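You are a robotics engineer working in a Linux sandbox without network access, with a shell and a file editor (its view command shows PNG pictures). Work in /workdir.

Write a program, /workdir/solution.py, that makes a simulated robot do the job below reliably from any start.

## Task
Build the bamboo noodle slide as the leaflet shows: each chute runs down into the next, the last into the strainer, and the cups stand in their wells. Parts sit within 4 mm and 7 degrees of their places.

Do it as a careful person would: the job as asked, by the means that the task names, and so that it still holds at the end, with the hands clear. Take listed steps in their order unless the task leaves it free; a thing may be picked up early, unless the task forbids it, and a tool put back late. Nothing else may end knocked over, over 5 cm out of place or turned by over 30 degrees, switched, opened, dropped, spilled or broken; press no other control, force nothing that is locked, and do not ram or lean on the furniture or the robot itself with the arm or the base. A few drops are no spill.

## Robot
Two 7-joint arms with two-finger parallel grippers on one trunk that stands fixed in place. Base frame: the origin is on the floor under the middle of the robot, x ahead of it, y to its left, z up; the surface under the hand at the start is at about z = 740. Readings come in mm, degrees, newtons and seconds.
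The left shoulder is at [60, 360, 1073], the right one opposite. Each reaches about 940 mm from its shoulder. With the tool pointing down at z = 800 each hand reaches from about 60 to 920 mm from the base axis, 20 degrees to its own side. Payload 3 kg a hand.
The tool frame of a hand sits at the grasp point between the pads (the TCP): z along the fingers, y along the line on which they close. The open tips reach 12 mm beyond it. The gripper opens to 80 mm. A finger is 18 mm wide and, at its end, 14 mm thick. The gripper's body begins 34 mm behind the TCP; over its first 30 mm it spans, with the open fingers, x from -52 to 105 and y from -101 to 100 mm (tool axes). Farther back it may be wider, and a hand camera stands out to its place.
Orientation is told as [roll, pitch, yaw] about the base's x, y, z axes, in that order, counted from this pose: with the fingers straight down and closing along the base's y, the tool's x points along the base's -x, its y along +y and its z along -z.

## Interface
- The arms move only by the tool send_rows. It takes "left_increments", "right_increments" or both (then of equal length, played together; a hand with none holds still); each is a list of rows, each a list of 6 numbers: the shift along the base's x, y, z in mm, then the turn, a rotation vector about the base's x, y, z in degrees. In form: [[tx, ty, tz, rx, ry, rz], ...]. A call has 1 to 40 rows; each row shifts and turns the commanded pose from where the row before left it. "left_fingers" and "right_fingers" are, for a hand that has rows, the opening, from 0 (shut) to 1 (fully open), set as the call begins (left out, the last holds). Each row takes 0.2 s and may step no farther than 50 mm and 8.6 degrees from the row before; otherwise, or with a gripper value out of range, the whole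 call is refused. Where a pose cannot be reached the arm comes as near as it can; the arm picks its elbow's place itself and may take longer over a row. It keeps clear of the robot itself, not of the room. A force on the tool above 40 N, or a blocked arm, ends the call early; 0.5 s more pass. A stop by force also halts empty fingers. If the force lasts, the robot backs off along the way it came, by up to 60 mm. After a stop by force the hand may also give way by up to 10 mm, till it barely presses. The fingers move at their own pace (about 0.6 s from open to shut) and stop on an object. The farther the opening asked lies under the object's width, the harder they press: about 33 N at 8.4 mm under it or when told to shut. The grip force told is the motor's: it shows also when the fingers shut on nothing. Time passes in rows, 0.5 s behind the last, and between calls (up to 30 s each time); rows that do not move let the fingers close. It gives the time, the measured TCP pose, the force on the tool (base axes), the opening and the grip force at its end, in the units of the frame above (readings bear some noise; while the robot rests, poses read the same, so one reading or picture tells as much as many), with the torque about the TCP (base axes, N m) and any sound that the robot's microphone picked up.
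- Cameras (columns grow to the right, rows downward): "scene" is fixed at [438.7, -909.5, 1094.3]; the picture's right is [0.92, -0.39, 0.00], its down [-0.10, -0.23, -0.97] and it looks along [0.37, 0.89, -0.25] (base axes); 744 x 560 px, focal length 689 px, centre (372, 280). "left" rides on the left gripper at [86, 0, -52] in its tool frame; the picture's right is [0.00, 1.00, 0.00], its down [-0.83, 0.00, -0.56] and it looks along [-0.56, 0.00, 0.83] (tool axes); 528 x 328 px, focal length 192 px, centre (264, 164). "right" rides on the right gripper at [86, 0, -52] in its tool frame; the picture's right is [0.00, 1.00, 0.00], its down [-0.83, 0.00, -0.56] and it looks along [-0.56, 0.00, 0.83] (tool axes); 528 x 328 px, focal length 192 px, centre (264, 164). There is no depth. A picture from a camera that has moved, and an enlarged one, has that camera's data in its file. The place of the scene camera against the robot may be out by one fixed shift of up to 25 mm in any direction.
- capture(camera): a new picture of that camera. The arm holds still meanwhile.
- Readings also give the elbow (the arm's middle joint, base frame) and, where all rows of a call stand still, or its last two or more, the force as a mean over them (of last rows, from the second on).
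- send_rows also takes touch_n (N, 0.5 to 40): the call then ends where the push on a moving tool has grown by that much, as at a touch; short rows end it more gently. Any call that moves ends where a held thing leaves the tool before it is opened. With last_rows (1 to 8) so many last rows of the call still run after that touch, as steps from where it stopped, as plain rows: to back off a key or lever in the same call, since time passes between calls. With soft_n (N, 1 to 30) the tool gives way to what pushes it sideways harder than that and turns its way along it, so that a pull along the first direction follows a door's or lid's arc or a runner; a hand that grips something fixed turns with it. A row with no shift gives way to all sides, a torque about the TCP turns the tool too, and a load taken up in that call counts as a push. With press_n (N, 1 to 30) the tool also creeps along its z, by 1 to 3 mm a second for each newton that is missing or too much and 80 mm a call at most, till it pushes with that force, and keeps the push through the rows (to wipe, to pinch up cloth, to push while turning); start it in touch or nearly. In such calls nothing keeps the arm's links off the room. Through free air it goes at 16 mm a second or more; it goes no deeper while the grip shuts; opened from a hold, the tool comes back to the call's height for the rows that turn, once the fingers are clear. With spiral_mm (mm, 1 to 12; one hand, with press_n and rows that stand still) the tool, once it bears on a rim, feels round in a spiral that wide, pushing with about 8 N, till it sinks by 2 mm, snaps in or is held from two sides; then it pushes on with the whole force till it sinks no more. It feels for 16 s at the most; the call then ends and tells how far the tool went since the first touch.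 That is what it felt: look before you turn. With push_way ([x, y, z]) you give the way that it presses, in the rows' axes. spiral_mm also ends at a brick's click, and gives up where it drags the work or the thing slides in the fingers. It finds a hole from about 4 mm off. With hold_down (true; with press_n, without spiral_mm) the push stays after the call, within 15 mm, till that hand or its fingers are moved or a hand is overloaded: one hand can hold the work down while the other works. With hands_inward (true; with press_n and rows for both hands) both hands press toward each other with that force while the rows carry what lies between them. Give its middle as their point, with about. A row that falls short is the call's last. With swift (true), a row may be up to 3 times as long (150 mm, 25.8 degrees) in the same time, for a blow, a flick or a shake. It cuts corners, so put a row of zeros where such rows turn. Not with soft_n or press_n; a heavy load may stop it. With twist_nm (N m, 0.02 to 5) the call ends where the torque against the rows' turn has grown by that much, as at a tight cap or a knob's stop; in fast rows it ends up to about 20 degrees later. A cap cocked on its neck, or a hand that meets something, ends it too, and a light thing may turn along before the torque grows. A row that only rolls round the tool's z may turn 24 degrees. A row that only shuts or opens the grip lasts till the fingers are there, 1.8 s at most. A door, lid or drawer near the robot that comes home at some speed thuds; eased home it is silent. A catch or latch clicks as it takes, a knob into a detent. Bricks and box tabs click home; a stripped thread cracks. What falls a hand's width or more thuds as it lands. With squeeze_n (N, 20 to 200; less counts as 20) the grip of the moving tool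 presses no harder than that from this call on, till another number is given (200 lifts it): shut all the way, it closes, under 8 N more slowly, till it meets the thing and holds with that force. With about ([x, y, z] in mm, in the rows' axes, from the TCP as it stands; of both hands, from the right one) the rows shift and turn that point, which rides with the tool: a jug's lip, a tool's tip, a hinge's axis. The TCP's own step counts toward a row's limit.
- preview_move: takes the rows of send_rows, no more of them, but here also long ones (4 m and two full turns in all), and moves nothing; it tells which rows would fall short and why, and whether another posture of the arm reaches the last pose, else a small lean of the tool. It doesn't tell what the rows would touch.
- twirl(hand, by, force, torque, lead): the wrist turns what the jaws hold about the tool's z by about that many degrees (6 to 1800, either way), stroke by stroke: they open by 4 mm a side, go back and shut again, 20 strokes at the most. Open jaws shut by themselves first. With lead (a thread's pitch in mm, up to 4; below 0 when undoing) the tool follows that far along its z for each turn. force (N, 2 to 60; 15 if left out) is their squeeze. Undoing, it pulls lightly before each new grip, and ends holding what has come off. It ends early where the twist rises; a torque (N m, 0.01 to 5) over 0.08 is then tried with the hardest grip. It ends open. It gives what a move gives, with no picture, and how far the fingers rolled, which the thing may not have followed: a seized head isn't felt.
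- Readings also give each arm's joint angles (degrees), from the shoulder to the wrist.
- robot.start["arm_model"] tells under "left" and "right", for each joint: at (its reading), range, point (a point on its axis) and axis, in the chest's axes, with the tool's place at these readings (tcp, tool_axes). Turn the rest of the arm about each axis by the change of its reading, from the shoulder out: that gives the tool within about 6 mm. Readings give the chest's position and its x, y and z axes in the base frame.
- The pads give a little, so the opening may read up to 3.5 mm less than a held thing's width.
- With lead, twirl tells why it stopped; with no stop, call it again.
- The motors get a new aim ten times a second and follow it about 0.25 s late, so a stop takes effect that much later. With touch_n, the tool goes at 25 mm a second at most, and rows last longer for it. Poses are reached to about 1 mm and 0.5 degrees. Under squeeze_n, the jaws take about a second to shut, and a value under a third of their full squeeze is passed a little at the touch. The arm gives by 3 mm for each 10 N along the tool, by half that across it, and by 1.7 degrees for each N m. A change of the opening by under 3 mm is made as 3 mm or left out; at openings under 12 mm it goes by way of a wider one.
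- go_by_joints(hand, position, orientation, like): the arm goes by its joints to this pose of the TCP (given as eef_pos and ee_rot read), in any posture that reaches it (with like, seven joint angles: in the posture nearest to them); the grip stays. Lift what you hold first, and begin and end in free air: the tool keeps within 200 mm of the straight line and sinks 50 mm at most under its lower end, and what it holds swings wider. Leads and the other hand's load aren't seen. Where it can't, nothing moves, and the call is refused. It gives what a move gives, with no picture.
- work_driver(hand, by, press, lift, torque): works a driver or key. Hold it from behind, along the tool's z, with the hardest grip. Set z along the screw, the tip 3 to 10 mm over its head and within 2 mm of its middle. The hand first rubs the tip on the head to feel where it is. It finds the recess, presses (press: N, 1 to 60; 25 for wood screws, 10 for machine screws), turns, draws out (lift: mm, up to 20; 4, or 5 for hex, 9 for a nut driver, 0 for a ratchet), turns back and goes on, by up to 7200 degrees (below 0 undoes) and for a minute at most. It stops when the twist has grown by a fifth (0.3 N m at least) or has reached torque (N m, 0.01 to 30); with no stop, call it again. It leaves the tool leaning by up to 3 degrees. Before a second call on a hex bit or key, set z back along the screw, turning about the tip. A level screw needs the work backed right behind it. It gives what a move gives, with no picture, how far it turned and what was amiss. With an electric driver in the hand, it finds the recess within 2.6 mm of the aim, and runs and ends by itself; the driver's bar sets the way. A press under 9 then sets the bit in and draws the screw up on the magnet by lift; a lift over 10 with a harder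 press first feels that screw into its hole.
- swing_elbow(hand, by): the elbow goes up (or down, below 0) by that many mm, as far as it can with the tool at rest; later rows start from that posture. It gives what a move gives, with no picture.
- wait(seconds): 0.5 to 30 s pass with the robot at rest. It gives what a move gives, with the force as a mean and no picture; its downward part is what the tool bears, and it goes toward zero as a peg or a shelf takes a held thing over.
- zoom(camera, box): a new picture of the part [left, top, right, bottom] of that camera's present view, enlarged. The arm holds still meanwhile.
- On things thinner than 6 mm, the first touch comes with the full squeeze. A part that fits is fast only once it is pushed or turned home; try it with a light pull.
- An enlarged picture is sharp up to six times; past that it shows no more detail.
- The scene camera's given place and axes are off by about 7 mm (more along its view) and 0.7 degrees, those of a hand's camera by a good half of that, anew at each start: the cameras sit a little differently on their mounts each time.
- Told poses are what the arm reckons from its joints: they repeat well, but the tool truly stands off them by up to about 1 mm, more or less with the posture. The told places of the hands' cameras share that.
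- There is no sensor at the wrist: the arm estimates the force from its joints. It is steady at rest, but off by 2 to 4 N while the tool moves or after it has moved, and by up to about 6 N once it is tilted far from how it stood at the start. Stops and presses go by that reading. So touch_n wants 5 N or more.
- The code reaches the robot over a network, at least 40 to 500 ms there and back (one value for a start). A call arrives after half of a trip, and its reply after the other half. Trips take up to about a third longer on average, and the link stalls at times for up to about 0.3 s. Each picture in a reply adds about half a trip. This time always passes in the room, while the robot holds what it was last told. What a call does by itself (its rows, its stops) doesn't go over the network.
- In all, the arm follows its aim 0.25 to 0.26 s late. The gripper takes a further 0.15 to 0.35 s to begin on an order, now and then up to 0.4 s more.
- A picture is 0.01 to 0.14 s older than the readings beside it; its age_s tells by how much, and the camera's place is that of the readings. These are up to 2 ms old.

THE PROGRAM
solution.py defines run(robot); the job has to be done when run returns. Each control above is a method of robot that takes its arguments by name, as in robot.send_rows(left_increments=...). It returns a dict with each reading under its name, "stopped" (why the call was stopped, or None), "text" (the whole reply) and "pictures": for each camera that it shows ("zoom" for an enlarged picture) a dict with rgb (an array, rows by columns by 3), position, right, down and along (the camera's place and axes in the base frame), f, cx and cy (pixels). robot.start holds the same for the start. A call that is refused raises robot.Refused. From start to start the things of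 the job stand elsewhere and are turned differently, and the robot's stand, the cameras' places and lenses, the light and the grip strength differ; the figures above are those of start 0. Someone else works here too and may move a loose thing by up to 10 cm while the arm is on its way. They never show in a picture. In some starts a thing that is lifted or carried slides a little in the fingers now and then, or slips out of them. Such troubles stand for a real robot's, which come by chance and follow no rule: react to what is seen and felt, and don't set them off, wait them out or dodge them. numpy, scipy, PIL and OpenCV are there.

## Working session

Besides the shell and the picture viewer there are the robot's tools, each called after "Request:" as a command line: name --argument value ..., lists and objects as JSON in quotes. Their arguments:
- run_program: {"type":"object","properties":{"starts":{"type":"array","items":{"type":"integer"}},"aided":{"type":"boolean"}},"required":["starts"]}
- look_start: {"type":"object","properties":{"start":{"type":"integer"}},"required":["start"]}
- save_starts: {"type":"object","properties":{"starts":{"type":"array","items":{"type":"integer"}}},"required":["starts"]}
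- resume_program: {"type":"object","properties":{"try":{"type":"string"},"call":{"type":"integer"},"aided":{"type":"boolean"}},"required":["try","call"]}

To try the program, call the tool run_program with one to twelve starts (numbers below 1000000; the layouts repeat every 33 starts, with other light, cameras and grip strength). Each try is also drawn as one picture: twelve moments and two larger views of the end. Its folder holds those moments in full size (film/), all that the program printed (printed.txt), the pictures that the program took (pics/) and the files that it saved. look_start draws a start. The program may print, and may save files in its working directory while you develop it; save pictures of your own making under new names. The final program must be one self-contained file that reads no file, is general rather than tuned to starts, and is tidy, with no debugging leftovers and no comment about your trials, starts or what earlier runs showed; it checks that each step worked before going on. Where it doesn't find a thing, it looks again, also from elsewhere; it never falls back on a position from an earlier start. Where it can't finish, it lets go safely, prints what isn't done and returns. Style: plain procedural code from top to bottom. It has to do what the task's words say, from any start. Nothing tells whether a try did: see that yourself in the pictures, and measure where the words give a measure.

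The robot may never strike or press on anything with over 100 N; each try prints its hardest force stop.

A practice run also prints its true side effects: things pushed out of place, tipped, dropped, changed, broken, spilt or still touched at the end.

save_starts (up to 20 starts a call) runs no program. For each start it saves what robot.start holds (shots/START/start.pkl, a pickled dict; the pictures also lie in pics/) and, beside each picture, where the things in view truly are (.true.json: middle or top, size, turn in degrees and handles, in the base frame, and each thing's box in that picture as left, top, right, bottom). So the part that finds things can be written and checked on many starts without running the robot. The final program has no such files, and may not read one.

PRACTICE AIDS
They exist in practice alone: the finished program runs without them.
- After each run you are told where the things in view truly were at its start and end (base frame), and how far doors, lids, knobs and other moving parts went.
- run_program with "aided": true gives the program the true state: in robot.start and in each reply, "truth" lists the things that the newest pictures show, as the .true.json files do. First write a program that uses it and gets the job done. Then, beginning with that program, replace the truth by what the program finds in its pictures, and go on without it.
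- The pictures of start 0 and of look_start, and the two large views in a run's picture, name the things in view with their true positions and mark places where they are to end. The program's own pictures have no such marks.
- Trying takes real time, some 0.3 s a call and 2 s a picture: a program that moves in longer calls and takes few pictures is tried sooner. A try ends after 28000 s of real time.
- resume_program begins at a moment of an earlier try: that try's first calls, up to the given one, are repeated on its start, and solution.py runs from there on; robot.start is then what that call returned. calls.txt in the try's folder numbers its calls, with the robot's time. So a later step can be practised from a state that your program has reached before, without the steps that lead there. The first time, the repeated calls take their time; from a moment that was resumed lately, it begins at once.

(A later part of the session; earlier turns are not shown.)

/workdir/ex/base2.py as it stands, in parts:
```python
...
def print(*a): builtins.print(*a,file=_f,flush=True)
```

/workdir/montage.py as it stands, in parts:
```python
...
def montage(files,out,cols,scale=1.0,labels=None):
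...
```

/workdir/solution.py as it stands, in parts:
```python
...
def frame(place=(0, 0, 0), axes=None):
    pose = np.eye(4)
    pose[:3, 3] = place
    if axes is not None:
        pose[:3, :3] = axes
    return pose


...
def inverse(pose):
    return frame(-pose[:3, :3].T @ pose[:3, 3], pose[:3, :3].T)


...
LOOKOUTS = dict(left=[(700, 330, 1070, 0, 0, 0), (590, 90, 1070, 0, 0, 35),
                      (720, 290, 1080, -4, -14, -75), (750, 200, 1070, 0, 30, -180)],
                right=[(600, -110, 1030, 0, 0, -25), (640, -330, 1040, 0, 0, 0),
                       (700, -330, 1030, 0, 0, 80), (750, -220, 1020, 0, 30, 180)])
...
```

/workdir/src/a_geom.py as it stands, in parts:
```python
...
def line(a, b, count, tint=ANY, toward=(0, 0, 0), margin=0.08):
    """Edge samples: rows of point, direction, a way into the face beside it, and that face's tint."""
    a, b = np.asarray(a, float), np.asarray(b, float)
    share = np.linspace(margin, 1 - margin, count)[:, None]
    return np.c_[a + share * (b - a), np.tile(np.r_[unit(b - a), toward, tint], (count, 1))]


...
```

Request:
run_program --starts '[27,28,29,30,31,32]'

```text
start 27: the program ran to its end; ended at 658 s after 406 calls; force stops 0; side effects: none; picture: runs/021_start27/film.png
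truly, at the start (base frame, mm): noodle slide board middle [763.0, -16.0, 759.0], turned -90.0 degrees; shortest bamboo post middle [726.0, 246.0, 769.0], turned -124.0 degrees; short bamboo post middle [883.0, 215.0, 790.0], turned -100.0 degrees; medium bamboo post middle [810.0, 216.0, 812.0], turned -95.0 degrees; tall bamboo post middle [850.0, 317.0, 833.0], turned -119.0 degrees; tallest bamboo post middle [945.0, 254.0, 855.0], turned -76.0 degrees; bamboo chute middle [613.0, -348.0, 765.0], turned -92.0 degrees; bamboo chute middle [693.0, -301.0, 765.0], turned 87.0 degrees; bamboo chute middle [764.0, -334.0, 765.0], turned -85.0 degrees; bamboo chute middle [855.0, -299.0, 765.0], turned 92.0 degrees; bamboo water spout middle [597.0, -136.0, 773.0], turned -94.0 degrees; wooden tub middle [626.0, 256.0, 762.0], turned -99.0 degrees; red strainer middle [682.0, 444.0, 765.0], turned -72.0 degrees; dipping cup middle [591.0, 146.0, 764.0], turned -108.0 degrees; dipping cup middle [614.0, 68.0, 764.0], turned -85.0 degrees; dipping cup middle [608.0, -33.0, 764.0], turned -81.0 degrees
truly, at the end (base frame, mm): noodle slide board middle [763.0, -16.0, 759.0], turned -90.0 degrees; shortest bamboo post middle [707.0, -115.0, 791.0], turned 90.0 degrees; short bamboo post middle [780.0, -160.0, 812.0], turned 90.0 degrees; medium bamboo post middle [827.0, -82.0, 834.0], turned -89.0 degrees; tall bamboo post middle [826.0, 37.0, 855.0], turned -90.0 degrees; tallest bamboo post middle [826.0, 138.0, 877.0], turned -90.0 degrees; bamboo chute middle [781.0, -160.0, 872.0], turned -180.0 degrees; bamboo chute middle [827.0, -81.0, 915.0], turned -90.0 degrees; bamboo chute middle [826.0, 39.0, 958.0], turned -89.0 degrees; bamboo chute middle [707.0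, -116.0, 829.0], turned 90.0 degrees; bamboo water spout middle [826.0, 124.0, 1009.0], turned -90.0 degrees; wooden tub middle [721.0, -20.0, 776.0], turned -100.0 degrees; red strainer middle [721.0, -20.0, 791.0], turned -71.0 degrees; dipping cup middle [702.0, 67.0, 778.0], turned -107.0 degrees; dipping cup middle [761.0, 102.0, 778.0], turned -85.0 degrees; dipping cup middle [703.0, 136.0, 778.0], turned -95.0 degrees
The noodle slide is built.

start 28: the program ran to its end; ended at 737 s after 432 calls; force stops 0; side effects: none; picture: runs/021_start28/film.png
truly, at the start (base frame, mm): noodle slide board middle [797.0, -7.0, 759.0], turned -86.0 degrees; shortest bamboo post middle [725.0, 255.0, 769.0], turned -101.0 degrees; short bamboo post middle [815.0, 287.0, 790.0], turned -112.0 degrees; medium bamboo post middle [828.0, 226.0, 812.0], turned -97.0 degrees; tall bamboo post middle [736.0, 409.0, 833.0], turned -106.0 degrees; tallest bamboo post middle [870.0, 332.0, 855.0], turned -89.0 degrees; bamboo chute middle [573.0, -322.0, 765.0], turned -86.0 degrees; bamboo chute middle [664.0, -329.0, 765.0], turned 77.0 degrees; bamboo chute middle [752.0, -321.0, 765.0], turned -100.0 degrees; bamboo chute middle [842.0, -316.0, 765.0], turned 93.0 degrees; bamboo water spout middle [630.0, -132.0, 773.0], turned -118.0 degrees; wooden tub middle [620.0, 269.0, 762.0], turned -92.0 degrees; red strainer middle [635.0, 408.0, 765.0], turned -99.0 degrees; dipping cup middle [614.0, 163.0, 764.0], turned -101.0 degrees; dipping cup middle [639.0, 82.0, 764.0], turned -98.0 degrees; dipping cup middle [628.0, -20.0, 764.0], turned -71.0 degrees
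truly, at the end (base frame, mm): noodle slide board middle [797.0, -7.0, 759.0], turned -86.0 degrees; shortest bamboo post middle [748.0, -109.0, 791.0], turned -86.0 degrees; short bamboo post middle [822.0, -150.0, 812.0], turned -86.0 degrees; medium bamboo post middle [865.0, -70.0, 834.0], turned -176.0 degrees; tall bamboo post middle [857.0, 50.0, 855.0], turned -176.0 degrees; tallest bamboo post middle [851.0, 150.0, 877.0], turned -86.0 degrees; bamboo chute middle [865.0, -69.0, 915.0], turned -86.0 degrees; bamboo chute middle [748.0, -111.0, 829.0], turned 94.0 degrees; bamboo chute middle [823.0, -149.0, 872.0], turned -176.0 degrees; bamboo chute middle [858.0, 52.0, 958.0], turned -86.0 degrees; bamboo water spout middle [852.0, 136.0, 1009.0], turned -86.0 degrees; wooden tub middle [756.0, -14.0, 776.0], turned -87.0 degrees; red strainer middle [755.0, -13.0, 791.0], turned -95.0 degrees; dipping cup middle [733.0, 73.0, 778.0], turned -97.0 degrees; dipping cup middle [789.0, 110.0, 778.0], turned -94.0 degrees; dipping cup middle [727.0, 142.0, 778.0], turned -83.0 degrees
The noodle slide is built.

start 29: the program ran to its end; ended at 743 s after 409 calls; force stops 0; side effects: none; picture: runs/021_start29/film.png
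truly, at the start (base frame, mm): noodle slide board middle [758.0, -16.0, 759.0], turned -89.0 degrees; shortest bamboo post middle [735.0, 235.0, 769.0], turned -90.0 degrees; short bamboo post middle [730.0, 297.0, 790.0], turned -67.0 degrees; medium bamboo post middle [801.0, 223.0, 812.0], turned -93.0 degrees; tall bamboo post middle [864.0, 243.0, 833.0], turned -57.0 degrees; tallest bamboo post middle [922.0, 260.0, 855.0], turned -87.0 degrees; bamboo chute middle [605.0, -350.0, 765.0], turned -97.0 degrees; bamboo chute middle [680.0, -327.0, 765.0], turned 91.0 degrees; bamboo chute middle [768.0, -308.0, 765.0], turned -91.0 degrees; bamboo chute middle [844.0, -313.0, 765.0], turned 90.0 degrees; bamboo water spout middle [599.0, -171.0, 773.0], turned -106.0 degrees; wooden tub middle [631.0, 250.0, 762.0], turned -82.0 degrees; red strainer middle [668.0, 409.0, 765.0], turned -103.0 degrees; dipping cup middle [579.0, 138.0, 764.0], turned -86.0 degrees; dipping cup middle [577.0, 47.0, 764.0], turned -84.0 degrees; dipping cup middle [605.0, -48.0, 764.0], turned -81.0 degrees
truly, at the end (base frame, mm): noodle slide board middle [758.0, -16.0, 759.0], turned -89.0 degrees; shortest bamboo post middle [703.0, -116.0, 791.0], turned -89.0 degrees; short bamboo post middle [776.0, -160.0, 812.0], turned 2.0 degrees; medium bamboo post middle [822.0, -82.0, 834.0], turned -179.0 degrees; tall bamboo post middle [820.0, 38.0, 855.0], turned -88.0 degrees; tallest bamboo post middle [818.0, 138.0, 877.0], turned -89.0 degrees; bamboo chute middle [778.0, -159.0, 872.0], turned -178.0 degrees; bamboo chute middle [703.0, -117.0, 829.0], turned 92.0 degrees; bamboo chute middle [823.0, -80.0, 915.0], turned -89.0 degrees; bamboo chute middle [820.0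, 40.0, 958.0], turned -89.0 degrees; bamboo water spout middle [818.0, 124.0, 1009.0], turned -89.0 degrees; wooden tub middle [715.0, -21.0, 776.0], turned -78.0 degrees; red strainer middle [715.0, -21.0, 791.0], turned -102.0 degrees; dipping cup middle [696.0, 65.0, 778.0], turned -85.0 degrees; dipping cup middle [754.0, 102.0, 778.0], turned -83.0 degrees; dipping cup middle [694.0, 136.0, 778.0], turned -109.0 degrees
The noodle slide is built.

start 30: the program ran to its end; ended at 699 s after 428 calls; force stops 0; side effects: none; picture: runs/021_start30/film.png
truly, at the start (base frame, mm): noodle slide board middle [768.0, -16.0, 759.0], turned -86.0 degrees; shortest bamboo post middle [706.0, 234.0, 769.0], turned -74.0 degrees; short bamboo post middle [724.0, 297.0, 790.0], turned -72.0 degrees; medium bamboo post middle [789.0, 226.0, 812.0], turned -94.0 degrees; tall bamboo post middle [810.0, 359.0, 833.0], turned -101.0 degrees; tallest bamboo post middle [862.0, 274.0, 855.0], turned -60.0 degrees; bamboo chute middle [612.0, -361.0, 765.0], turned -87.0 degrees; bamboo chute middle [684.0, -349.0, 765.0], turned 83.0 degrees; bamboo chute middle [768.0, -330.0, 765.0], turned -87.0 degrees; bamboo chute middle [842.0, -309.0, 765.0], turned 93.0 degrees; bamboo water spout middle [604.0, -153.0, 773.0], turned -95.0 degrees; wooden tub middle [620.0, 254.0, 762.0], turned -90.0 degrees; red strainer middle [703.0, 424.0, 765.0], turned -86.0 degrees; dipping cup middle [603.0, 145.0, 764.0], turned -64.0 degrees; dipping cup middle [598.0, 51.0, 764.0], turned -92.0 degrees; dipping cup middle [609.0, -48.0, 764.0], turned -88.0 degrees
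truly, at the end (base frame, mm): noodle slide board middle [768.0, -16.0, 759.0], turned -86.0 degrees; shortest bamboo post middle [719.0, -118.0, 791.0], turned 4.0 degrees; short bamboo post middle [794.0, -159.0, 812.0], turned -86.0 degrees; medium bamboo post middle [836.0, -78.0, 834.0], turned -176.0 degrees; tall bamboo post middle [828.0, 42.0, 855.0], turned -86.0 degrees; tallest bamboo post middle [821.0, 141.0, 877.0], turned -87.0 degrees; bamboo chute middle [795.0, -159.0, 872.0], turned -176.0 degrees; bamboo chute middle [719.0, -119.0, 829.0], turned 94.0 degrees; bamboo chute middle [837.0, -77.0, 915.0], turned -86.0 degrees; bamboo chute middle [829.0, 43.0, 958.0], turned -87.0 degrees; bamboo water spout middle [822.0, 127.0, 1009.0], turned -86.0 degrees; wooden tub middle [728.0, -23.0, 776.0], turned -84.0 degrees; red strainer middle [726.0, -22.0, 791.0], turned -80.0 degrees; dipping cup middle [702.0, 63.0, 778.0], turned -60.0 degrees; dipping cup middle [698.0, 133.0, 778.0], turned -88.0 degrees; dipping cup middle [760.0, 101.0, 778.0], turned -85.0 degrees
The noodle slide is built.

start 31: the program ran to its end; ended at 904 s after 465 calls; force stops 0; side effects: none; picture: runs/021_start31/film.png
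truly, at the start (base frame, mm): noodle slide board middle [780.0, -3.0, 759.0], turned -86.0 degrees; shortest bamboo post middle [734.0, 244.0, 769.0], turned -132.0 degrees; short bamboo post middle [838.0, 315.0, 790.0], turned -79.0 degrees; medium bamboo post middle [888.0, 237.0, 812.0], turned -83.0 degrees; tall bamboo post middle [792.0, 385.0, 833.0], turned -110.0 degrees; tallest bamboo post middle [951.0, 251.0, 855.0], turned -91.0 degrees; bamboo chute middle [597.0, -310.0, 765.0], turned -95.0 degrees; bamboo chute middle [682.0, -344.0, 765.0], turned 90.0 degrees; bamboo chute middle [765.0, -311.0, 765.0], turned -82.0 degrees; bamboo chute middle [857.0, -340.0, 765.0], turned 97.0 degrees; bamboo water spout middle [601.0, -126.0, 773.0], turned -89.0 degrees; wooden tub middle [631.0, 274.0, 762.0], turned -90.0 degrees; red strainer middle [667.0, 417.0, 765.0], turned -126.0 degrees; dipping cup middle [602.0, 152.0, 764.0], turned -87.0 degrees; dipping cup middle [597.0, 58.0, 764.0], turned -93.0 degrees; dipping cup middle [588.0, -29.0, 764.0], turned -93.0 degrees
truly, at the end (base frame, mm): noodle slide board middle [780.0, -3.0, 759.0], turned -86.0 degrees; shortest bamboo post middle [731.0, -106.0, 791.0], turned 94.0 degrees; short bamboo post middle [806.0, -145.0, 812.0], turned -86.0 degrees; medium bamboo post middle [848.0, -65.0, 834.0], turned -176.0 degrees; tall bamboo post middle [840.0, 55.0, 855.0], turned -176.0 degrees; tallest bamboo post middle [832.0, 154.0, 877.0], turned -86.0 degrees; bamboo chute middle [808.0, -145.0, 872.0], turned -175.0 degrees; bamboo chute middle [732.0, -107.0, 829.0], turned 94.0 degrees; bamboo chute middle [848.0, -64.0, 915.0], turned -86.0 degrees; bamboo chute middle [840.0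, 56.0, 958.0], turned -85.0 degrees; bamboo water spout middle [833.0, 140.0, 1009.0], turned -86.0 degrees; wooden tub middle [739.0, -11.0, 776.0], turned -85.0 degrees; red strainer middle [739.0, -10.0, 791.0], turned -122.0 degrees; dipping cup middle [708.0, 145.0, 778.0], turned -83.0 degrees; dipping cup middle [714.0, 76.0, 778.0], turned -89.0 degrees; dipping cup middle [771.0, 115.0, 778.0], turned -89.0 degrees
The noodle slide is built.

start 32: the program ran to its end; ended at 636 s after 398 calls; force stops 0; side effects: none; picture: runs/021_start32/film.png
truly, at the start (base frame, mm): noodle slide board middle [784.0, -15.0, 759.0], turned -93.0 degrees; shortest bamboo post middle [706.0, 240.0, 769.0], turned -68.0 degrees; short bamboo post middle [825.0, 343.0, 790.0], turned -77.0 degrees; medium bamboo post middle [808.0, 250.0, 812.0], turned -80.0 degrees; tall bamboo post middle [727.0, 378.0, 833.0], turned -62.0 degrees; tallest bamboo post middle [930.0, 235.0, 855.0], turned -101.0 degrees; bamboo chute middle [593.0, -308.0, 765.0], turned -87.0 degrees; bamboo chute middle [674.0, -315.0, 765.0], turned 96.0 degrees; bamboo chute middle [771.0, -325.0, 765.0], turned -93.0 degrees; bamboo chute middle [859.0, -318.0, 765.0], turned 91.0 degrees; bamboo water spout middle [626.0, -165.0, 773.0], turned -95.0 degrees; wooden tub middle [609.0, 257.0, 762.0], turned -95.0 degrees; red strainer middle [628.0, 401.0, 765.0], turned -98.0 degrees; dipping cup middle [604.0, 129.0, 764.0], turned -71.0 degrees; dipping cup middle [586.0, 46.0, 764.0], turned -76.0 degrees; dipping cup middle [612.0, -32.0, 764.0], turned -92.0 degrees
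truly, at the end (base frame, mm): noodle slide board middle [784.0, -15.0, 759.0], turned -93.0 degrees; shortest bamboo post middle [722.0, -110.0, 791.0], turned -93.0 degrees; short bamboo post middle [791.0, -159.0, 812.0], turned -92.0 degrees; medium bamboo post middle [843.0, -85.0, 834.0], turned 177.0 degrees; tall bamboo post middle [850.0, 34.0, 855.0], turned 177.0 degrees; tallest bamboo post middle [856.0, 135.0, 877.0], turned -93.0 degrees; bamboo chute middle [843.0, -84.0, 915.0], turned -93.0 degrees; bamboo chute middle [722.0, -111.0, 829.0], turned 87.0 degrees; bamboo chute middle [792.0, -159.0, 872.0], turned 177.0 degrees; bamboo chute middle [850.0, 36.0, 958.0], turned -93.0 degrees; bamboo water spout middle [855.0, 120.0, 1009.0], turned -93.0 degrees; wooden tub middle [741.0, -16.0, 776.0], turned -97.0 degrees; red strainer middle [742.0, -16.0, 791.0], turned -101.0 degrees; dipping cup middle [791.0, 103.0, 778.0], turned -75.0 degrees; dipping cup middle [728.0, 72.0, 778.0], turned -80.0 degrees; dipping cup middle [732.0, 142.0, 778.0], turned -110.0 degrees
The noodle slide is built.
```

```bash
cd /workdir && md5sum solution.py runs/02[01]_start*/solution.py | awk '{print $1}' | sort | uniq -c; ls runs/021_start31 runs/021_start31/film; sed -n 1,30p runs/021_start31/calls.txt | cut -c1-220
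```

```text
     14 2f746d6c156142fd4009099ae6268544
runs/021_start31:
calls.txt
film
film.png
pics
printed.txt
solution.py

runs/021_start31/film:
00_0s.png
01_29s.png
02_55s.png
03_124s.png
04_167s.png
05_211s.png
06_276s.png
07_342s.png
08_437s.png
09_606s.png
10_750s.png
11_904s.png
1 1.5 s send_rows
2 3.4 s send_rows
3 7.6 s send_rows
4 11.7 s send_rows
5 12.2 s capture
6 12.7 s zoom
7 13.2 s zoom
8 16.1 s send_rows
9 16.5 s capture
10 17.0 s zoom
11 17.5 s zoom
12 22.4 s send_rows
13 22.8 s capture
14 23.3 s zoom
15 23.8 s zoom
16 29.3 s send_rows
17 29.7 s capture
18 30.2 s zoom
19 30.7 s zoom
20 36.4 s send_rows
21 41.4 s send_rows
22 41.8 s capture
23 42.3 s zoom
24 45.0 s send_rows
25 45.4 s capture
26 45.9 s zoom
27 49.5 s send_rows
28 49.9 s capture
29 50.4 s zoom
30 55.5 s send_rows
```

```bash
mkdir -p /tmp/chk && cd /tmp/chk && cat > ends.py <<'EOF'
import numpy as np
# order as told: board, posts 1-5, four chutes, spout, tub, strainer, three cups: x y z yaw
E={
20:"766 -21 759 -91;708 -119 791 -91;780 -166 812 177;829 -90 834 179;831 31 855 -91;833 131 877 -91;781 -166 872 179;829 -89 915 -91;831 32 958 -91;709 -120 829 89;832 116 1009 -91;725 -25 776 -90;724 -24 791 -102;708 63 778 0;768 95 778 0;709 131 778 0",
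21:"760 -9 759 -88;708 -109 791 -88;781 -152 812 -88;826 -73 834 -178;822 46 855 -88;819 147 877 -88;826 -72 915 -88;822 48 958 -88;783 -152 872 -178;708 -110 829 92;819 133 1009 -88;718 -14 776 0;718 -14 791 0;756 109 778 0;698 72 778 0;695 142 778 0",
22:"796 -18 759 -86;747 -121 791 5;822 -160 812 -85;864 -80 834 5;855 40 855 4;848 139 877 -86;824 -160 872 -175;747 -122 829 94;864 -78 915 -86;856 41 958 -86;849 125 1009 -86;755 -24 776 0;755 -24 791 0;725 129 778 0;788 100 778 0;730 60 778 0",
23:"757 -11 759 -94;694 -106 791 -94;762 -156 812 -94;816 -83 834 -94;824 36 855 176;832 136 877 -95;764 -156 872 176;816 -82 915 -95;825 38 958 -94;694 -108 829 86;831 122 1009 -95;714 -13 776 0;714 -12 791 0;766 106 778 0;704 76 778 0;709 145 778 0",
24:"765 -22 759 -88;712 -123 791 -178;786 -165 812 -177;831 -86 834 -88;826 33 855 -88;822 134 877 -87;713 -124 829 92;787 -165 872 -178;831 -85 915 -87;826 35 958 -87;823 120 1009 -88;721 -28 776 0;722 -28 791 0;697 128 778 0;700 59 778 0;761 95 778 0",
25:"767 -4 759 -85;719 -107 791 -175;795 -146 812 -85;836 -65 834 -175;825 54 855 -85;816 154 877 -86;796 -146 872 -175;719 -108 829 95;836 -64 915 -85;826 55 958 -85;818 139 1009 -85;725 -12 776 0;725 -12 791 0;700 74 778 0;693 143 778 0;756 112 778 0",
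26:"777 -14 759 -88;723 -115 791 -88;796 -158 812 -179;842 -80 834 -89;839 40 855 -88;836 140 877 -89;842 -79 915 -89;839 41 958 -89;722 -116 829 92;797 -158 872 -179;837 126 1009 -89;734 -19 776 0;732 -20 791 0;773 103 778 0;714 68 778 0;711 136 778 0",
27:"763 -16 759 -90;707 -115 791 90;780 -160 812 90;827 -82 834 -89;826 37 855 -90;826 138 877 -90;781 -160 872 -180;827 -81 915 -90;826 39 958 -89;707 -116 829 90;826 124 1009 -90;721 -20 776 0;721 -20 791 0;702 67 778 0;761 102 778 0;703 136 778 0",
28:"797 -7 759 -86;748 -109 791 -86;822 -150 812 -86;865 -70 834 -176;857 50 855 -176;851 150 877 -86;865 -69 915 -86;748 -111 829 94;823 -149 872 -176;858 52 958 -86;852 136 1009 -86;756 -14 776 0;755 -13 791 0;733 73 778 0;789 110 778 0;727 142 778 0",
29:"758 -16 759 -89;703 -116 791 -89;776 -160 812 2;822 -82 834 -179;820 38 855 -88;818 138 877 -89;778 -159 872 -178;703 -117 829 92;823 -80 915 -89;820 40 958 -89;818 124 1009 -89;715 -21 776 0;715 -21 791 0;696 65 778 0;754 102 778 0;694 136 778 0",
30:"768 -16 759 -86;719 -118 791 4;794 -159 812 -86;836 -78 834 -176;828 42 855 -86;821 141 877 -87;795 -159 872 -176;719 -119 829 94;837 -77 915 -86;829 43 958 -87;822 127 1009 -86;728 -23 776 0;726 -22 791 0;702 63 778 0;698 133 778 0;760 101 778 0",
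31:"780 -3 759 -86;731 -106 791 94;806 -145 812 -86;848 -65 834 -176;840 55 855 -176;832 154 877 -86;808 -145 872 -175;732 -107 829 94;848 -64 915 -86;840 56 958 -85;833 140 1009 -86;739 -11 776 0;739 -10 791 0;708 145 778 0;714 76 778 0;771 115 778 0",
32:"784 -15 759 -93;722 -110 791 -93;791 -159 812 -92;843 -85 834 177;850 34 855 177;856 135 877 -93;843 -84 915 -93;722 -111 829 87;792 -159 872 177;850 36 958 -93;855 120 1009 -93;741 -16 776 0;742 -16 791 0;791 103 778 0;728 72 778 0;732 142 778 0"}
PEGS=[(99.0,-56.4),(144.0,15.6),(67.0,63.7),(-53.0,63.7),(-153.0,63.7)]
WELLS=[(-83.0,-60.3),(-118.0,-0.3),(-152.0,-60.3)]; TUB=(4.0,-42.3)
wrap=lambda a,p=360:(a+p/2)%p-p/2
for s,t in E.items():
    r=np.array([[float(v) for v in p.split()] for p in t.split(';')]); b=r[0]; c,n=np.cos(np.radians(b[3])),np.sin(np.radians(b[3]))
    loc=np.c_[(r[:,:2]-b[:2])@np.array([[c,-n],[n,c]]),r[:,2],r[:,3]-b[3]]
    d={};a={}
    for k in range(5): d['post%d'%(k+1)]=loc[1+k,:3]-(*PEGS[k],791+21.5*k); a['post%d'%(k+1)]=wrap(loc[1+k,3],90)
    for k,(row,yaw) in enumerate(zip(sorted(loc[6:10],key=lambda v:v[2]),(180,-90,0,0))):
        o=-1.3*np.array([np.cos(np.radians(yaw)),np.sin(np.radians(yaw))])
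        d['chute%d'%(k+1)]=row[:3]-(*(PEGS[k]+o),829+43*k); a['chute%d'%(k+1)]=wrap(row[3]-yaw)
    d['spout']=loc[10,:3]-(PEGS[4][0]+14.2,PEGS[4][1],1009); a['spout']=wrap(loc[10,3])
    d['tub']=loc[11,:3]-(*TUB,776); d['strainer']=loc[12,:3]-(*TUB,791)
    for k,w in enumerate(WELLS): d['cup%d'%(k+1)]=min((row[:3]-(*w,778) for row in loc[13:]),key=np.linalg.norm)
    wd=max(d,key=lambda k:np.linalg.norm(d[k])); wa=max(a,key=lambda k:abs(a[k]))
    print(s,'worst shift %.1f mm (%s), worst turn %.0f deg (%s), worst dz %.1f'%(np.linalg.norm(d[wd]),wd,abs(a[wa]),wa,max(abs(v[2]) for v in d.values())))
EOF
python3 ends.py
```

```text
20 worst shift 2.0 mm (cup2), worst turn 2 deg (post2), worst dz 0.5
21 worst shift 1.5 mm (chute1), worst turn 0 deg (post1), worst dz 0.5
22 worst shift 1.3 mm (tub), worst turn 1 deg (post1), worst dz 0.5
23 worst shift 1.6 mm (cup3), worst turn 1 deg (post5), worst dz 0.5
24 worst shift 2.4 mm (cup3), worst turn 1 deg (post2), worst dz 0.5
25 worst shift 1.6 mm (cup2), worst turn 1 deg (post5), worst dz 0.5
26 worst shift 2.9 mm (strainer), worst turn 1 deg (post2), worst dz 0.5
27 worst shift 1.7 mm (cup2), worst turn 1 deg (post3), worst dz 0.5
28 worst shift 2.4 mm (cup1), worst turn 0 deg (post1), worst dz 0.5
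29 worst shift 1.6 mm (cup2), worst turn 1 deg (post2), worst dz 0.5
30 worst shift 1.9 mm (tub), worst turn 1 deg (post5), worst dz 0.5
31 worst shift 1.4 mm (tub), worst turn 1 deg (chute2), worst dz 0.5
32 worst shift 2.1 mm (cup3), worst turn 1 deg (post2), worst dz 0.5
```

View /workdir/runs/021_start31/film.png

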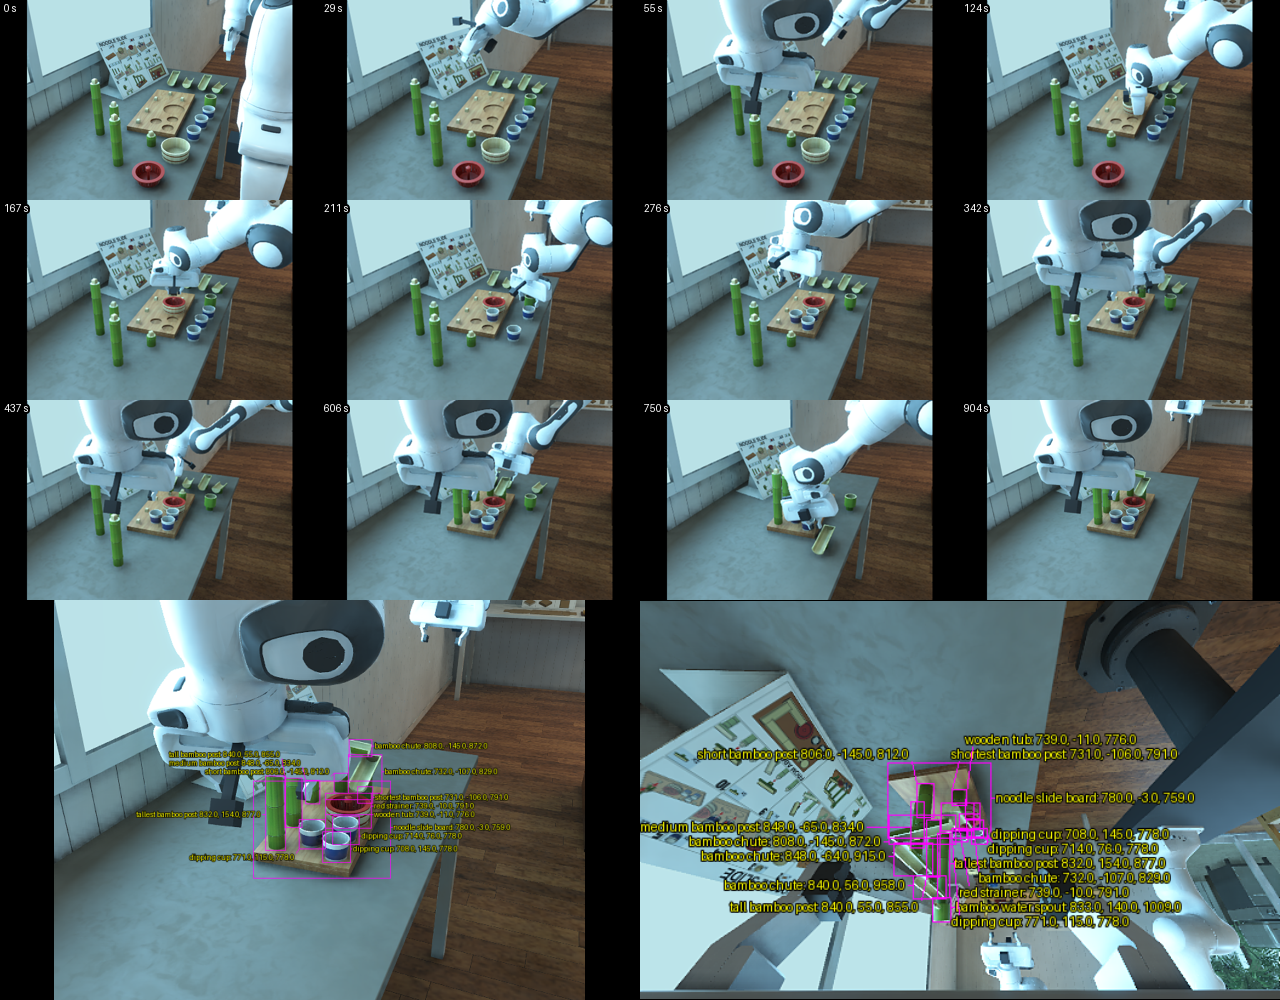

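```bash
cd /workdir && ls runs/021_start31/pics | head -8; ls runs/021_start31/pics | wc -l; cat runs/021_start31/pics/$(ls runs/021_start31/pics | grep json | sed -n 5p); echo; for d in runs/02[01]_start*; do echo $d $(awk '{print $4}' $d/calls.txt | sort | uniq -c | tr '\n' ' '); done; cat montage.py | head -30
```

```text
000_left.json
000_left.png
000_right.json
000_right.png
000_scene.json
000_scene.png
006_left.json
006_left.png
404
{"position": [613.9, 330.5, 1122.0], "right": [-0.0025, 1.0, 0.0003], "down": [0.8254, 0.0019, 0.5645], "along": [0.5645, 0.0016, -0.8254], "f": 616.2, "cx": 733.7, "cy": 293.1, "age_s": 0.046}
runs/020_start20 81 capture 218 send_rows 95 zoom
runs/020_start21 81 capture 1 go_by_joints 243 send_rows 98 zoom
runs/020_start22 85 capture 267 send_rows 102 zoom
runs/020_start23 87 capture 245 send_rows 100 zoom
runs/020_start24 83 capture 1 go_by_joints 254 send_rows 101 zoom
runs/020_start25 88 capture 1 go_by_joints 268 send_rows 105 zoom
runs/020_start26 93 capture 1 go_by_joints 277 send_rows 112 zoom
runs/021_start27 77 capture 235 send_rows 94 zoom
runs/021_start28 83 capture 249 send_rows 100 zoom
runs/021_start29 79 capture 233 send_rows 97 zoom
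runs/021_start30 82 capture 247 send_rows 99 zoom
runs/021_start31 92 capture 1 go_by_joints 265 send_rows 107 zoom
runs/021_start32 77 capture 227 send_rows 94 zoom
import sys
from PIL import Image, ImageDraw
def montage(files,out,cols,scale=1.0,labels=None):
    ims=[Image.open(f).convert('RGB') for f in files]
    ims=[i.resize((int(i.width*scale),int(i.height*scale)),Image.LANCZOS) for i in ims]
    w=max(i.width for i in ims);h=max(i.height for i in ims)
    rows=(len(ims)+cols-1)//cols
    M=Image.new('RGB',(w*cols,h*rows))
    for k,i in enumerate(ims):
        M.paste(i,((k%cols)*w,(k//cols)*h))
        ImageDraw.Draw(M).text(((k%cols)*w+3,(k//cols)*h+3),labels[k] if labels else files[k][-34:],fill=(255,255,0))
    M.save(out)
if __name__=='__main__':
    montage(sys.argv[4:],sys.argv[1],int(sys.argv[2]),float(sys.argv[3]))
```

```bash
cd /workdir && cat > /tmp/ev.py <<'EOF'
import json,glob,os,sys,numpy as np
import solution as S
CAM=S.frame((86,0,-52),np.c_[[0,1,0],[-0.83,0,-0.56],[-0.56,0,0.83]])
for d in sorted(glob.glob('/workdir/runs/02[01]_start*')):
    calls={int(l.split()[0]):(float(l.split()[1]),l.split()[3]) for l in open(d+'/calls.txt')}
    rows=[]
    for f in sorted(glob.glob(d+'/pics/*.json')):
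        j=json.load(open(f)); n=os.path.basename(f)[:-5]
        if n.startswith('000'): continue
        hand=n.split('_')[1]
        tool=S.frame(j['position'],np.c_[j['right'],j['down'],j['along']])@S.inverse(CAM)
        rows.append((n,j['f'],tool[:3,3],abs(j['cx']-264)<3 and j['f']<230))
    taken=[k for k in sorted(calls) if calls[k][1] in('capture','zoom')]
    assert len(taken)==len(rows),(len(taken),len(rows))
    out=[]
    for k,(n,f,p,wide) in zip(taken,rows):
        if calls[k][1]!='capture': continue
        isl=any(np.linalg.norm(p-np.array(l[:3])-(-r/2,0,r))<9 for h in S.HANDS for l in S.LOOKOUTS[h] for r in range(0,240,30))
        out.append((n,calls[k][0],p,isl))
    late=[(i,o) for i,o in enumerate(out) if o[3] and i>=8]
    print(os.path.basename(d),len(out),'lookouts after survey:',[(o[0],round(o[1])) for i,o in late])
    if len(sys.argv)>1 and d.endswith(sys.argv[1]):
        for o in out[8:]: print('   ',o[0],round(o[1]),o[2].round(),'LOOKOUT'*o[3])
EOF
./py /tmp/ev.py
```

```text
020_start20 81 lookouts after survey: [('205_left', 313), ('207_left', 318), ('210_left', 323), ('212_left', 326)]
020_start21 81 lookouts after survey: []
020_start22 85 lookouts after survey: []
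020_start23 87 lookouts after survey: [('093_left', 153), ('096_left', 158), ('098_left', 163), ('100_left', 166)]
020_start24 83 lookouts after survey: []
020_start25 88 lookouts after survey: []
020_start26 93 lookouts after survey: []
021_start27 77 lookouts after survey: []
021_start28 83 lookouts after survey: []
021_start29 79 lookouts after survey: []
021_start30 82 lookouts after survey: []
021_start31 92 lookouts after survey: [('468_left', 818), ('470_left', 824), ('472_left', 829), ('475_left', 833)]
021_start32 77 lookouts after survey: []
```

```bash
cd /workdir && cat > /tmp/ev2.py <<'EOF'
import json,glob,os,sys,numpy as np
from montage import montage
def wides(d):
    calls={int(l.split()[0]):(float(l.split()[1]),l.split()[3]) for l in open(d+'/calls.txt')}
    fs=[f for f in sorted(glob.glob(d+'/pics/*.png')) if not os.path.basename(f).startswith('000')]
    taken=[k for k in sorted(calls) if calls[k][1] in('capture','zoom')]
    return [(f,calls[k][0]) for f,k in zip(fs,taken) if calls[k][1]=='capture']
files=[];labels=[]
for d,t in (('runs/020_start20',313),('runs/020_start23',153),('runs/021_start31',818)):
    w=wides(d); i=min(range(len(w)),key=lambda k:abs(w[k][1]-t))
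    for f,tt in w[i-3:i+1]+w[i+4:i+6]: files.append(f); labels.append('%s %.0fs'%(d[-7:],tt))
montage(files,'/tmp/m.png',3,1.0,labels)
EOF
./py /tmp/ev2.py
```

```text
(no output)
```

View /tmp/m.png

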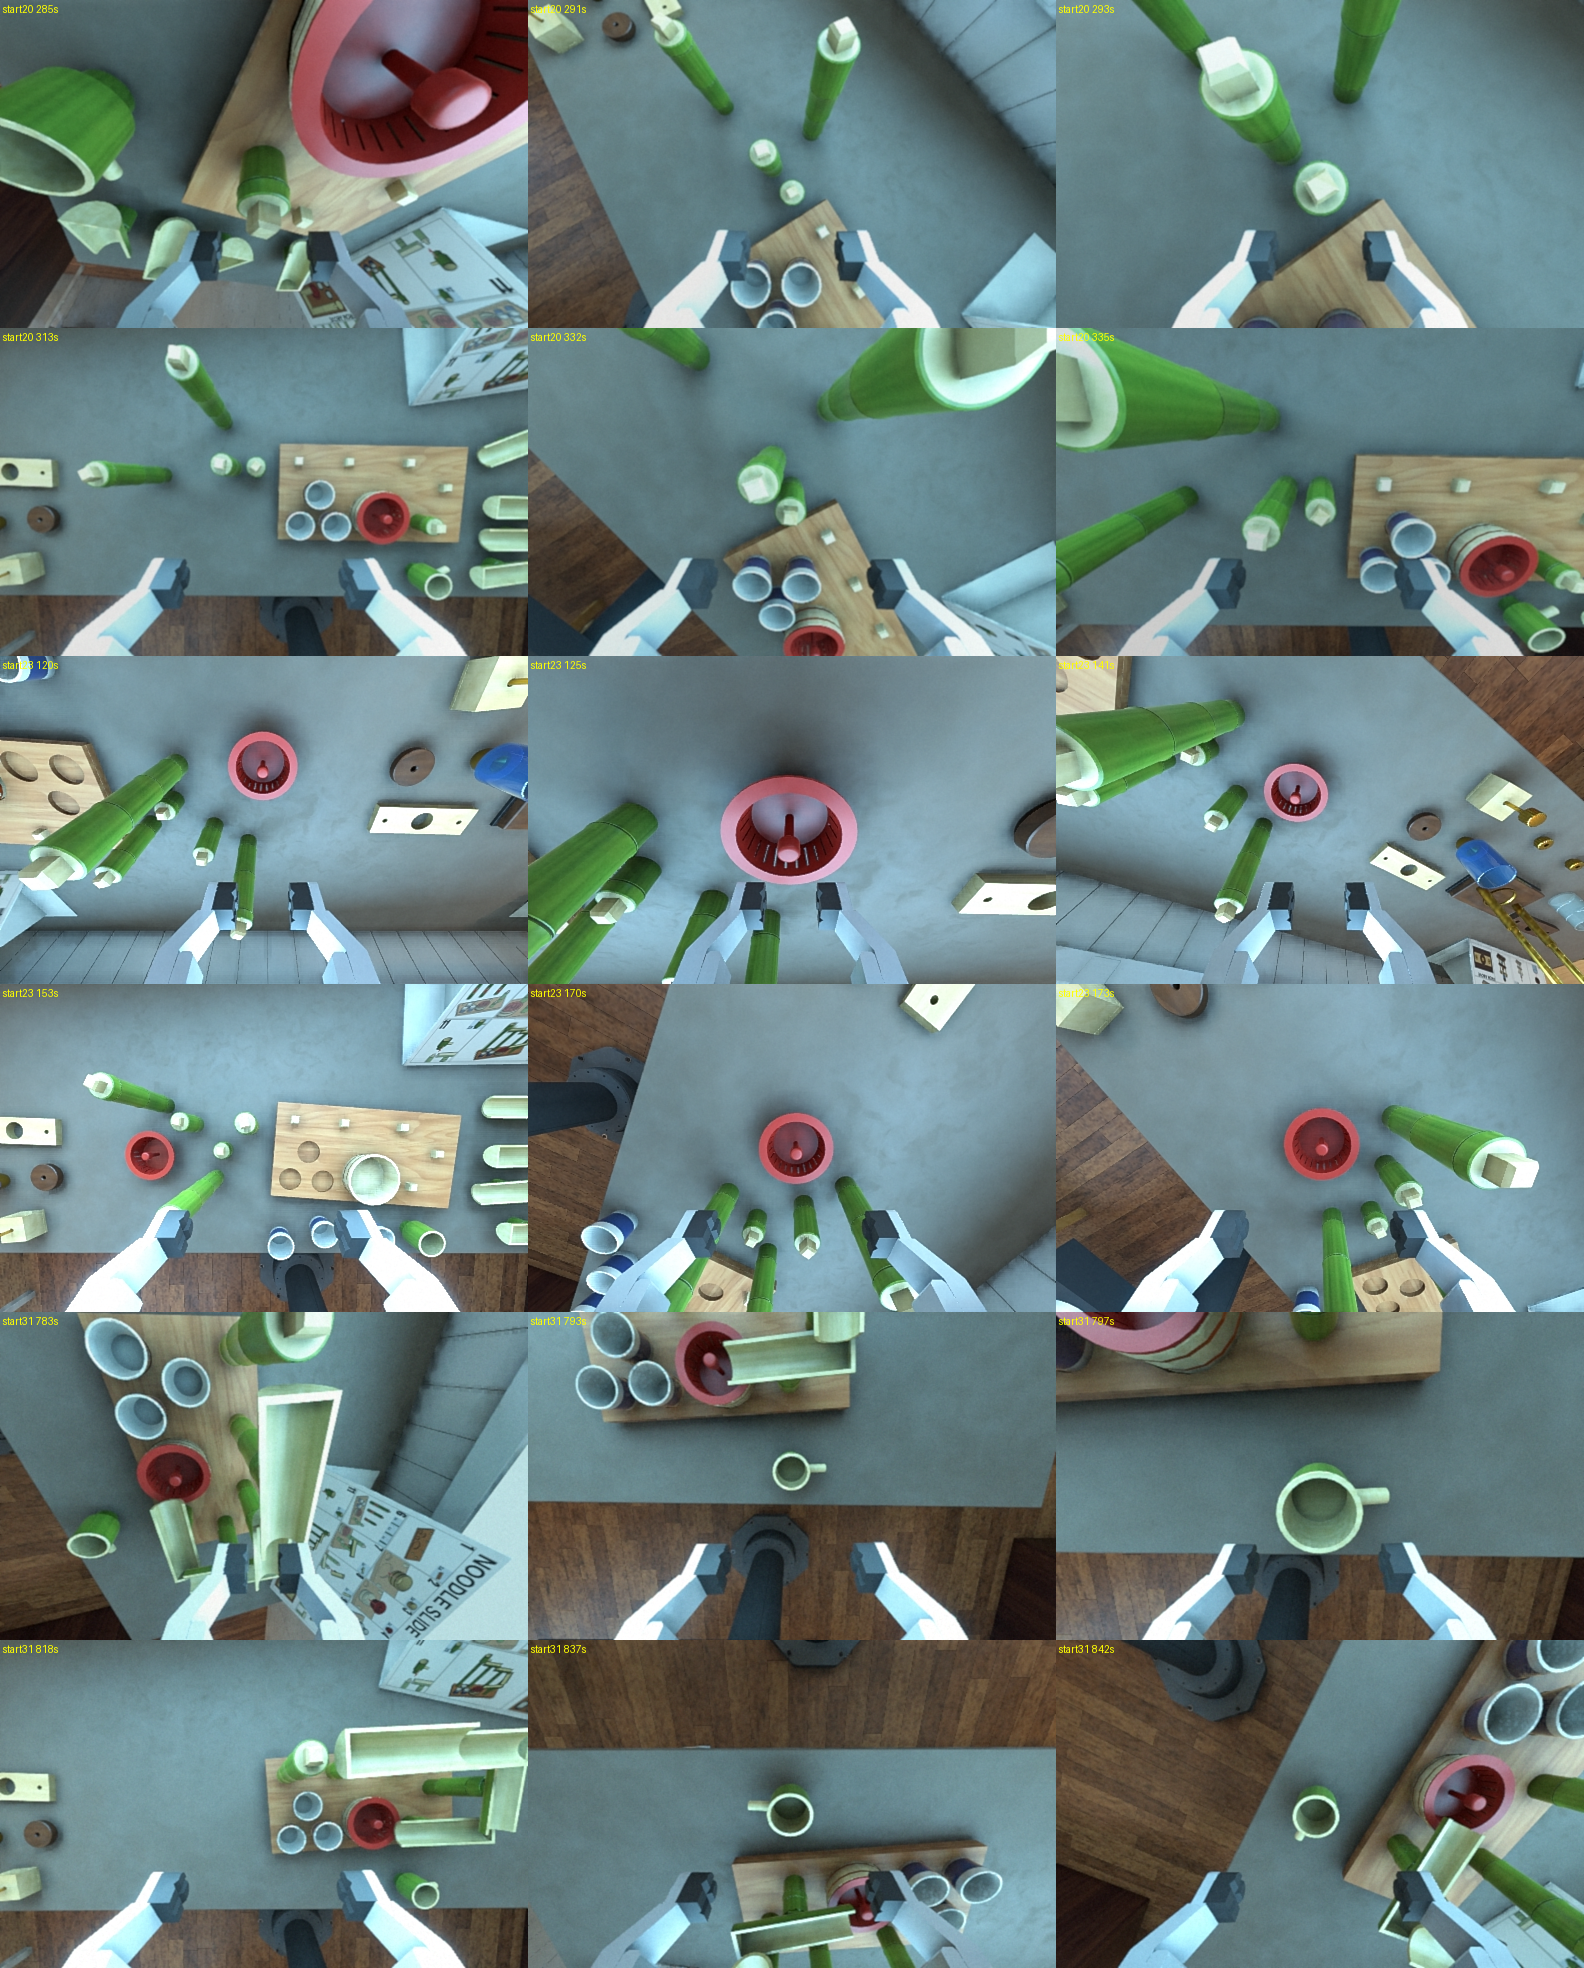

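```bash
cd /workdir && for a in "020_start20 288 314" "020_start23 118 154" "021_start31 790 819"; do set -- $a; echo == $1; awk -v a=$2 -v b=$3 '$2>=a && $2<=b {printf "%s@%s:%s  ", $1,$2,substr($4,1,4)}' runs/$1/calls.txt; echo; done; echo "== normal take for comparison"; awk '$2>=335 && $2<=385 {printf "%s@%s:%s  ", $1,$2,substr($4,1,4)}' runs/020_start20/calls.txt; echo; cat > /tmp/ev3.py <<'EOF'
import glob,os,re
# per run: sequence of calls as letters, cut into the bursts between captures
for d in sorted(glob.glob('/workdir/runs/02[01]_start*')):
    s=''.join({'capture':'C','zoom':'','send_rows':'s','go_by_joints':'g'}[l.split()[3]] for l in open(d+'/calls.txt'))
    print(os.path.basename(d)[4:],' '.join(str(len(p)) for p in s.split('C')[8:]))
EOF
python3 /tmp/ev3.py
```

```text
== 020_start20
159@290.5:send  160@290.7:capt  161@290.9:zoom  162@293.1:send  163@293.3:capt  164@293.6:zoom  165@295.7:send  166@297.9:send  167@299.8:send  168@301.5:send  169@302.8:send  170@304.0:send  171@306.1:send  172@308.2:send  173@311.4:send  174@312.6:send  175@312.8:capt  
== 020_start23
55@118.6:send  56@119.8:send  57@119.9:capt  58@120.1:zoom  59@124.5:send  60@124.7:capt  61@124.9:zoom  62@127.3:send  63@128.3:send  64@130.5:send  65@131.7:send  66@132.8:send  67@134.7:send  68@140.5:send  69@140.6:capt  70@140.8:zoom  71@142.4:send  72@149.9:send  73@150.9:send  74@152.7:send  75@152.8:capt  
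== 021_start31
408@790.5:send  409@792.3:send  410@792.7:capt  411@793.2:zoom  412@796.2:send  413@796.6:capt  414@797.1:zoom  415@800.2:send  416@802.8:send  417@804.8:send  418@806.5:send  419@809.4:send  420@812.1:send  421@815.4:send  422@817.1:send  423@817.5:capt  
== normal take for comparison
187@335.0:zoom  188@343.7:send  189@343.9:capt  190@344.1:zoom  191@361.0:send  192@362.3:send  193@362.4:capt  194@362.7:zoom  195@364.9:send  196@365.0:capt  197@365.3:zoom  198@367.3:send  199@369.6:send  200@370.7:send  201@372.4:send  202@379.2:send  203@379.4:capt  204@379.7:zoom  205@379.9:zoom  206@381.2:send  207@383.7:send  
start20 3 1 1 1 5 4 2 1 5 4 2 1 5 4 1 1 5 4 1 1 5 4 2 1 5 4 1 1 10 1 1 1 1 1 1 2 1 5 3 4 1 1 5 4 1 1 5 4 1 1 5 4 4 1 5 4 2 1 5 1 4 1 1 5 5 1 1 5 4 4 1 5 5 2
start21 3 1 5 4 2 1 5 4 2 1 5 4 1 1 5 4 1 1 5 4 2 1 5 4 4 1 5 4 4 1 5 4 4 1 5 4 5 1 5 4 1 1 5 4 1 1 5 5 4 1 5 4 1 1 5 4 1 1 5 4 1 1 6 5 5 1 7 1 4 2 1 5 4 2
start22 3 1 5 4 2 1 5 4 2 1 5 4 1 1 5 4 1 1 5 4 2 1 5 4 4 1 5 4 4 1 6 5 4 1 5 4 4 1 6 4 4 1 5 4 5 1 6 4 1 1 5 4 4 1 5 5 1 1 5 4 2 1 5 4 2 1 6 5 4 1 6 1 5 2 2 5 4 2
start23 3 1 5 5 2 1 7 4 1 1 1 1 1 1 2 1 6 4 2 1 5 4 1 1 5 4 1 1 5 4 2 1 5 4 1 1 5 4 2 1 6 4 4 1 5 4 4 1 5 4 1 1 5 4 1 1 5 4 4 1 5 4 1 1 5 4 2 1 6 4 1 1 5 1 4 4 1 5 4 2
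start24 3 1 5 4 2 1 5 5 2 1 6 4 1 1 5 4 1 1 5 4 2 1 5 4 1 1 5 4 4 1 5 4 4 1 5 5 5 1 6 5 4 1 5 4 2 1 5 4 4 1 6 5 2 1 5 1 4 2 1 5 4 2 1 6 1 5 5 1 5 1 5 2 1 5 4 2
start25 3 1 6 4 2 1 5 4 2 1 5 4 1 1 5 4 1 1 5 4 2 1 5 4 5 1 5 4 4 1 5 4 4 1 5 4 4 1 5 5 1 1 5 4 1 1 5 4 4 1 5 5 2 1 5 5 2 1 6 1 5 1 1 8 3 5 4 2 1 5 1 4 1 1 5 4 4 1 5 4 2
start26 3 1 5 1 4 2 1 1 1 6 5 2 1 5 4 1 1 5 4 1 1 5 4 2 1 5 4 4 1 5 4 4 1 7 3 4 1 4 1 1 5 4 1 1 5 4 4 1 6 4 4 1 5 5 2 1 5 4 1 1 5 4 4 1 6 5 2 1 6 1 4 1 1 6 1 5 1 1 7 1 5 5 1 6 4 2
start27 3 1 5 5 2 1 5 5 2 1 6 5 1 1 6 5 1 1 6 5 2 1 6 4 1 1 5 4 1 1 5 4 4 1 5 5 1 1 5 4 4 1 6 5 2 1 5 4 4 1 5 1 4 1 1 5 4 2 1 6 4 1 1 5 4 4 1 5 5 2
start28 3 1 5 4 2 1 1 1 6 4 2 1 5 4 1 1 6 4 1 1 6 4 2 1 5 4 4 1 6 4 4 1 5 4 4 1 5 4 4 1 5 4 1 1 5 4 1 1 5 4 4 1 5 4 1 1 5 5 2 1 6 1 5 2 1 6 4 4 1 5 4 2 1 5 4 2
start29 3 1 6 1 4 2 1 5 4 2 1 5 4 1 1 5 4 1 1 6 4 2 1 5 4 4 1 5 5 4 1 6 5 1 1 5 4 1 1 5 4 1 1 5 4 4 1 5 4 2 1 5 4 2 1 5 1 5 3 1 6 4 4 1 5 1 4 2 1 5 4 2
start30 3 1 5 4 2 1 5 1 4 2 1 5 5 1 1 5 4 1 1 5 4 2 1 5 4 4 1 6 5 4 1 5 4 5 1 5 4 4 1 5 4 1 1 5 4 1 1 5 4 4 1 5 4 2 1 5 4 2 1 5 1 4 2 1 6 5 4 1 5 4 2 1 5 4 2
start31 3 1 5 4 2 1 5 4 2 1 5 4 1 1 5 4 1 1 5 4 2 1 5 4 4 1 6 3 4 4 1 5 4 4 1 5 4 4 1 5 4 1 1 5 5 1 1 5 4 5 1 5 4 1 1 5 4 2 1 5 1 4 1 1 6 4 4 1 6 1 4 2 1 8 1 1 1 1 1 1 2 1 5 5 3
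start32 3 1 6 4 2 1 6 4 2 1 5 4 1 1 5 4 1 1 5 4 2 1 5 4 1 1 5 4 4 1 5 4 4 1 5 4 1 1 5 4 1 1 6 5 4 1 5 4 1 1 5 4 1 1 5 4 1 1 6 4 2 1 5 1 4 4 1 6 5 2
```

```bash
cd /workdir && cp solution.py keep/final_solution.py && cat > solution.py <<'EOF'
def run(robot):
    r = robot.start
    print("stopped:", r.get("stopped"), "| opening", r["left_opening"], "| tcp", r["left_eef_pos"])
    print([line for line in r["text"].split("\n") if "sound" in line.lower()])
EOF
```

```text
(no output)
```

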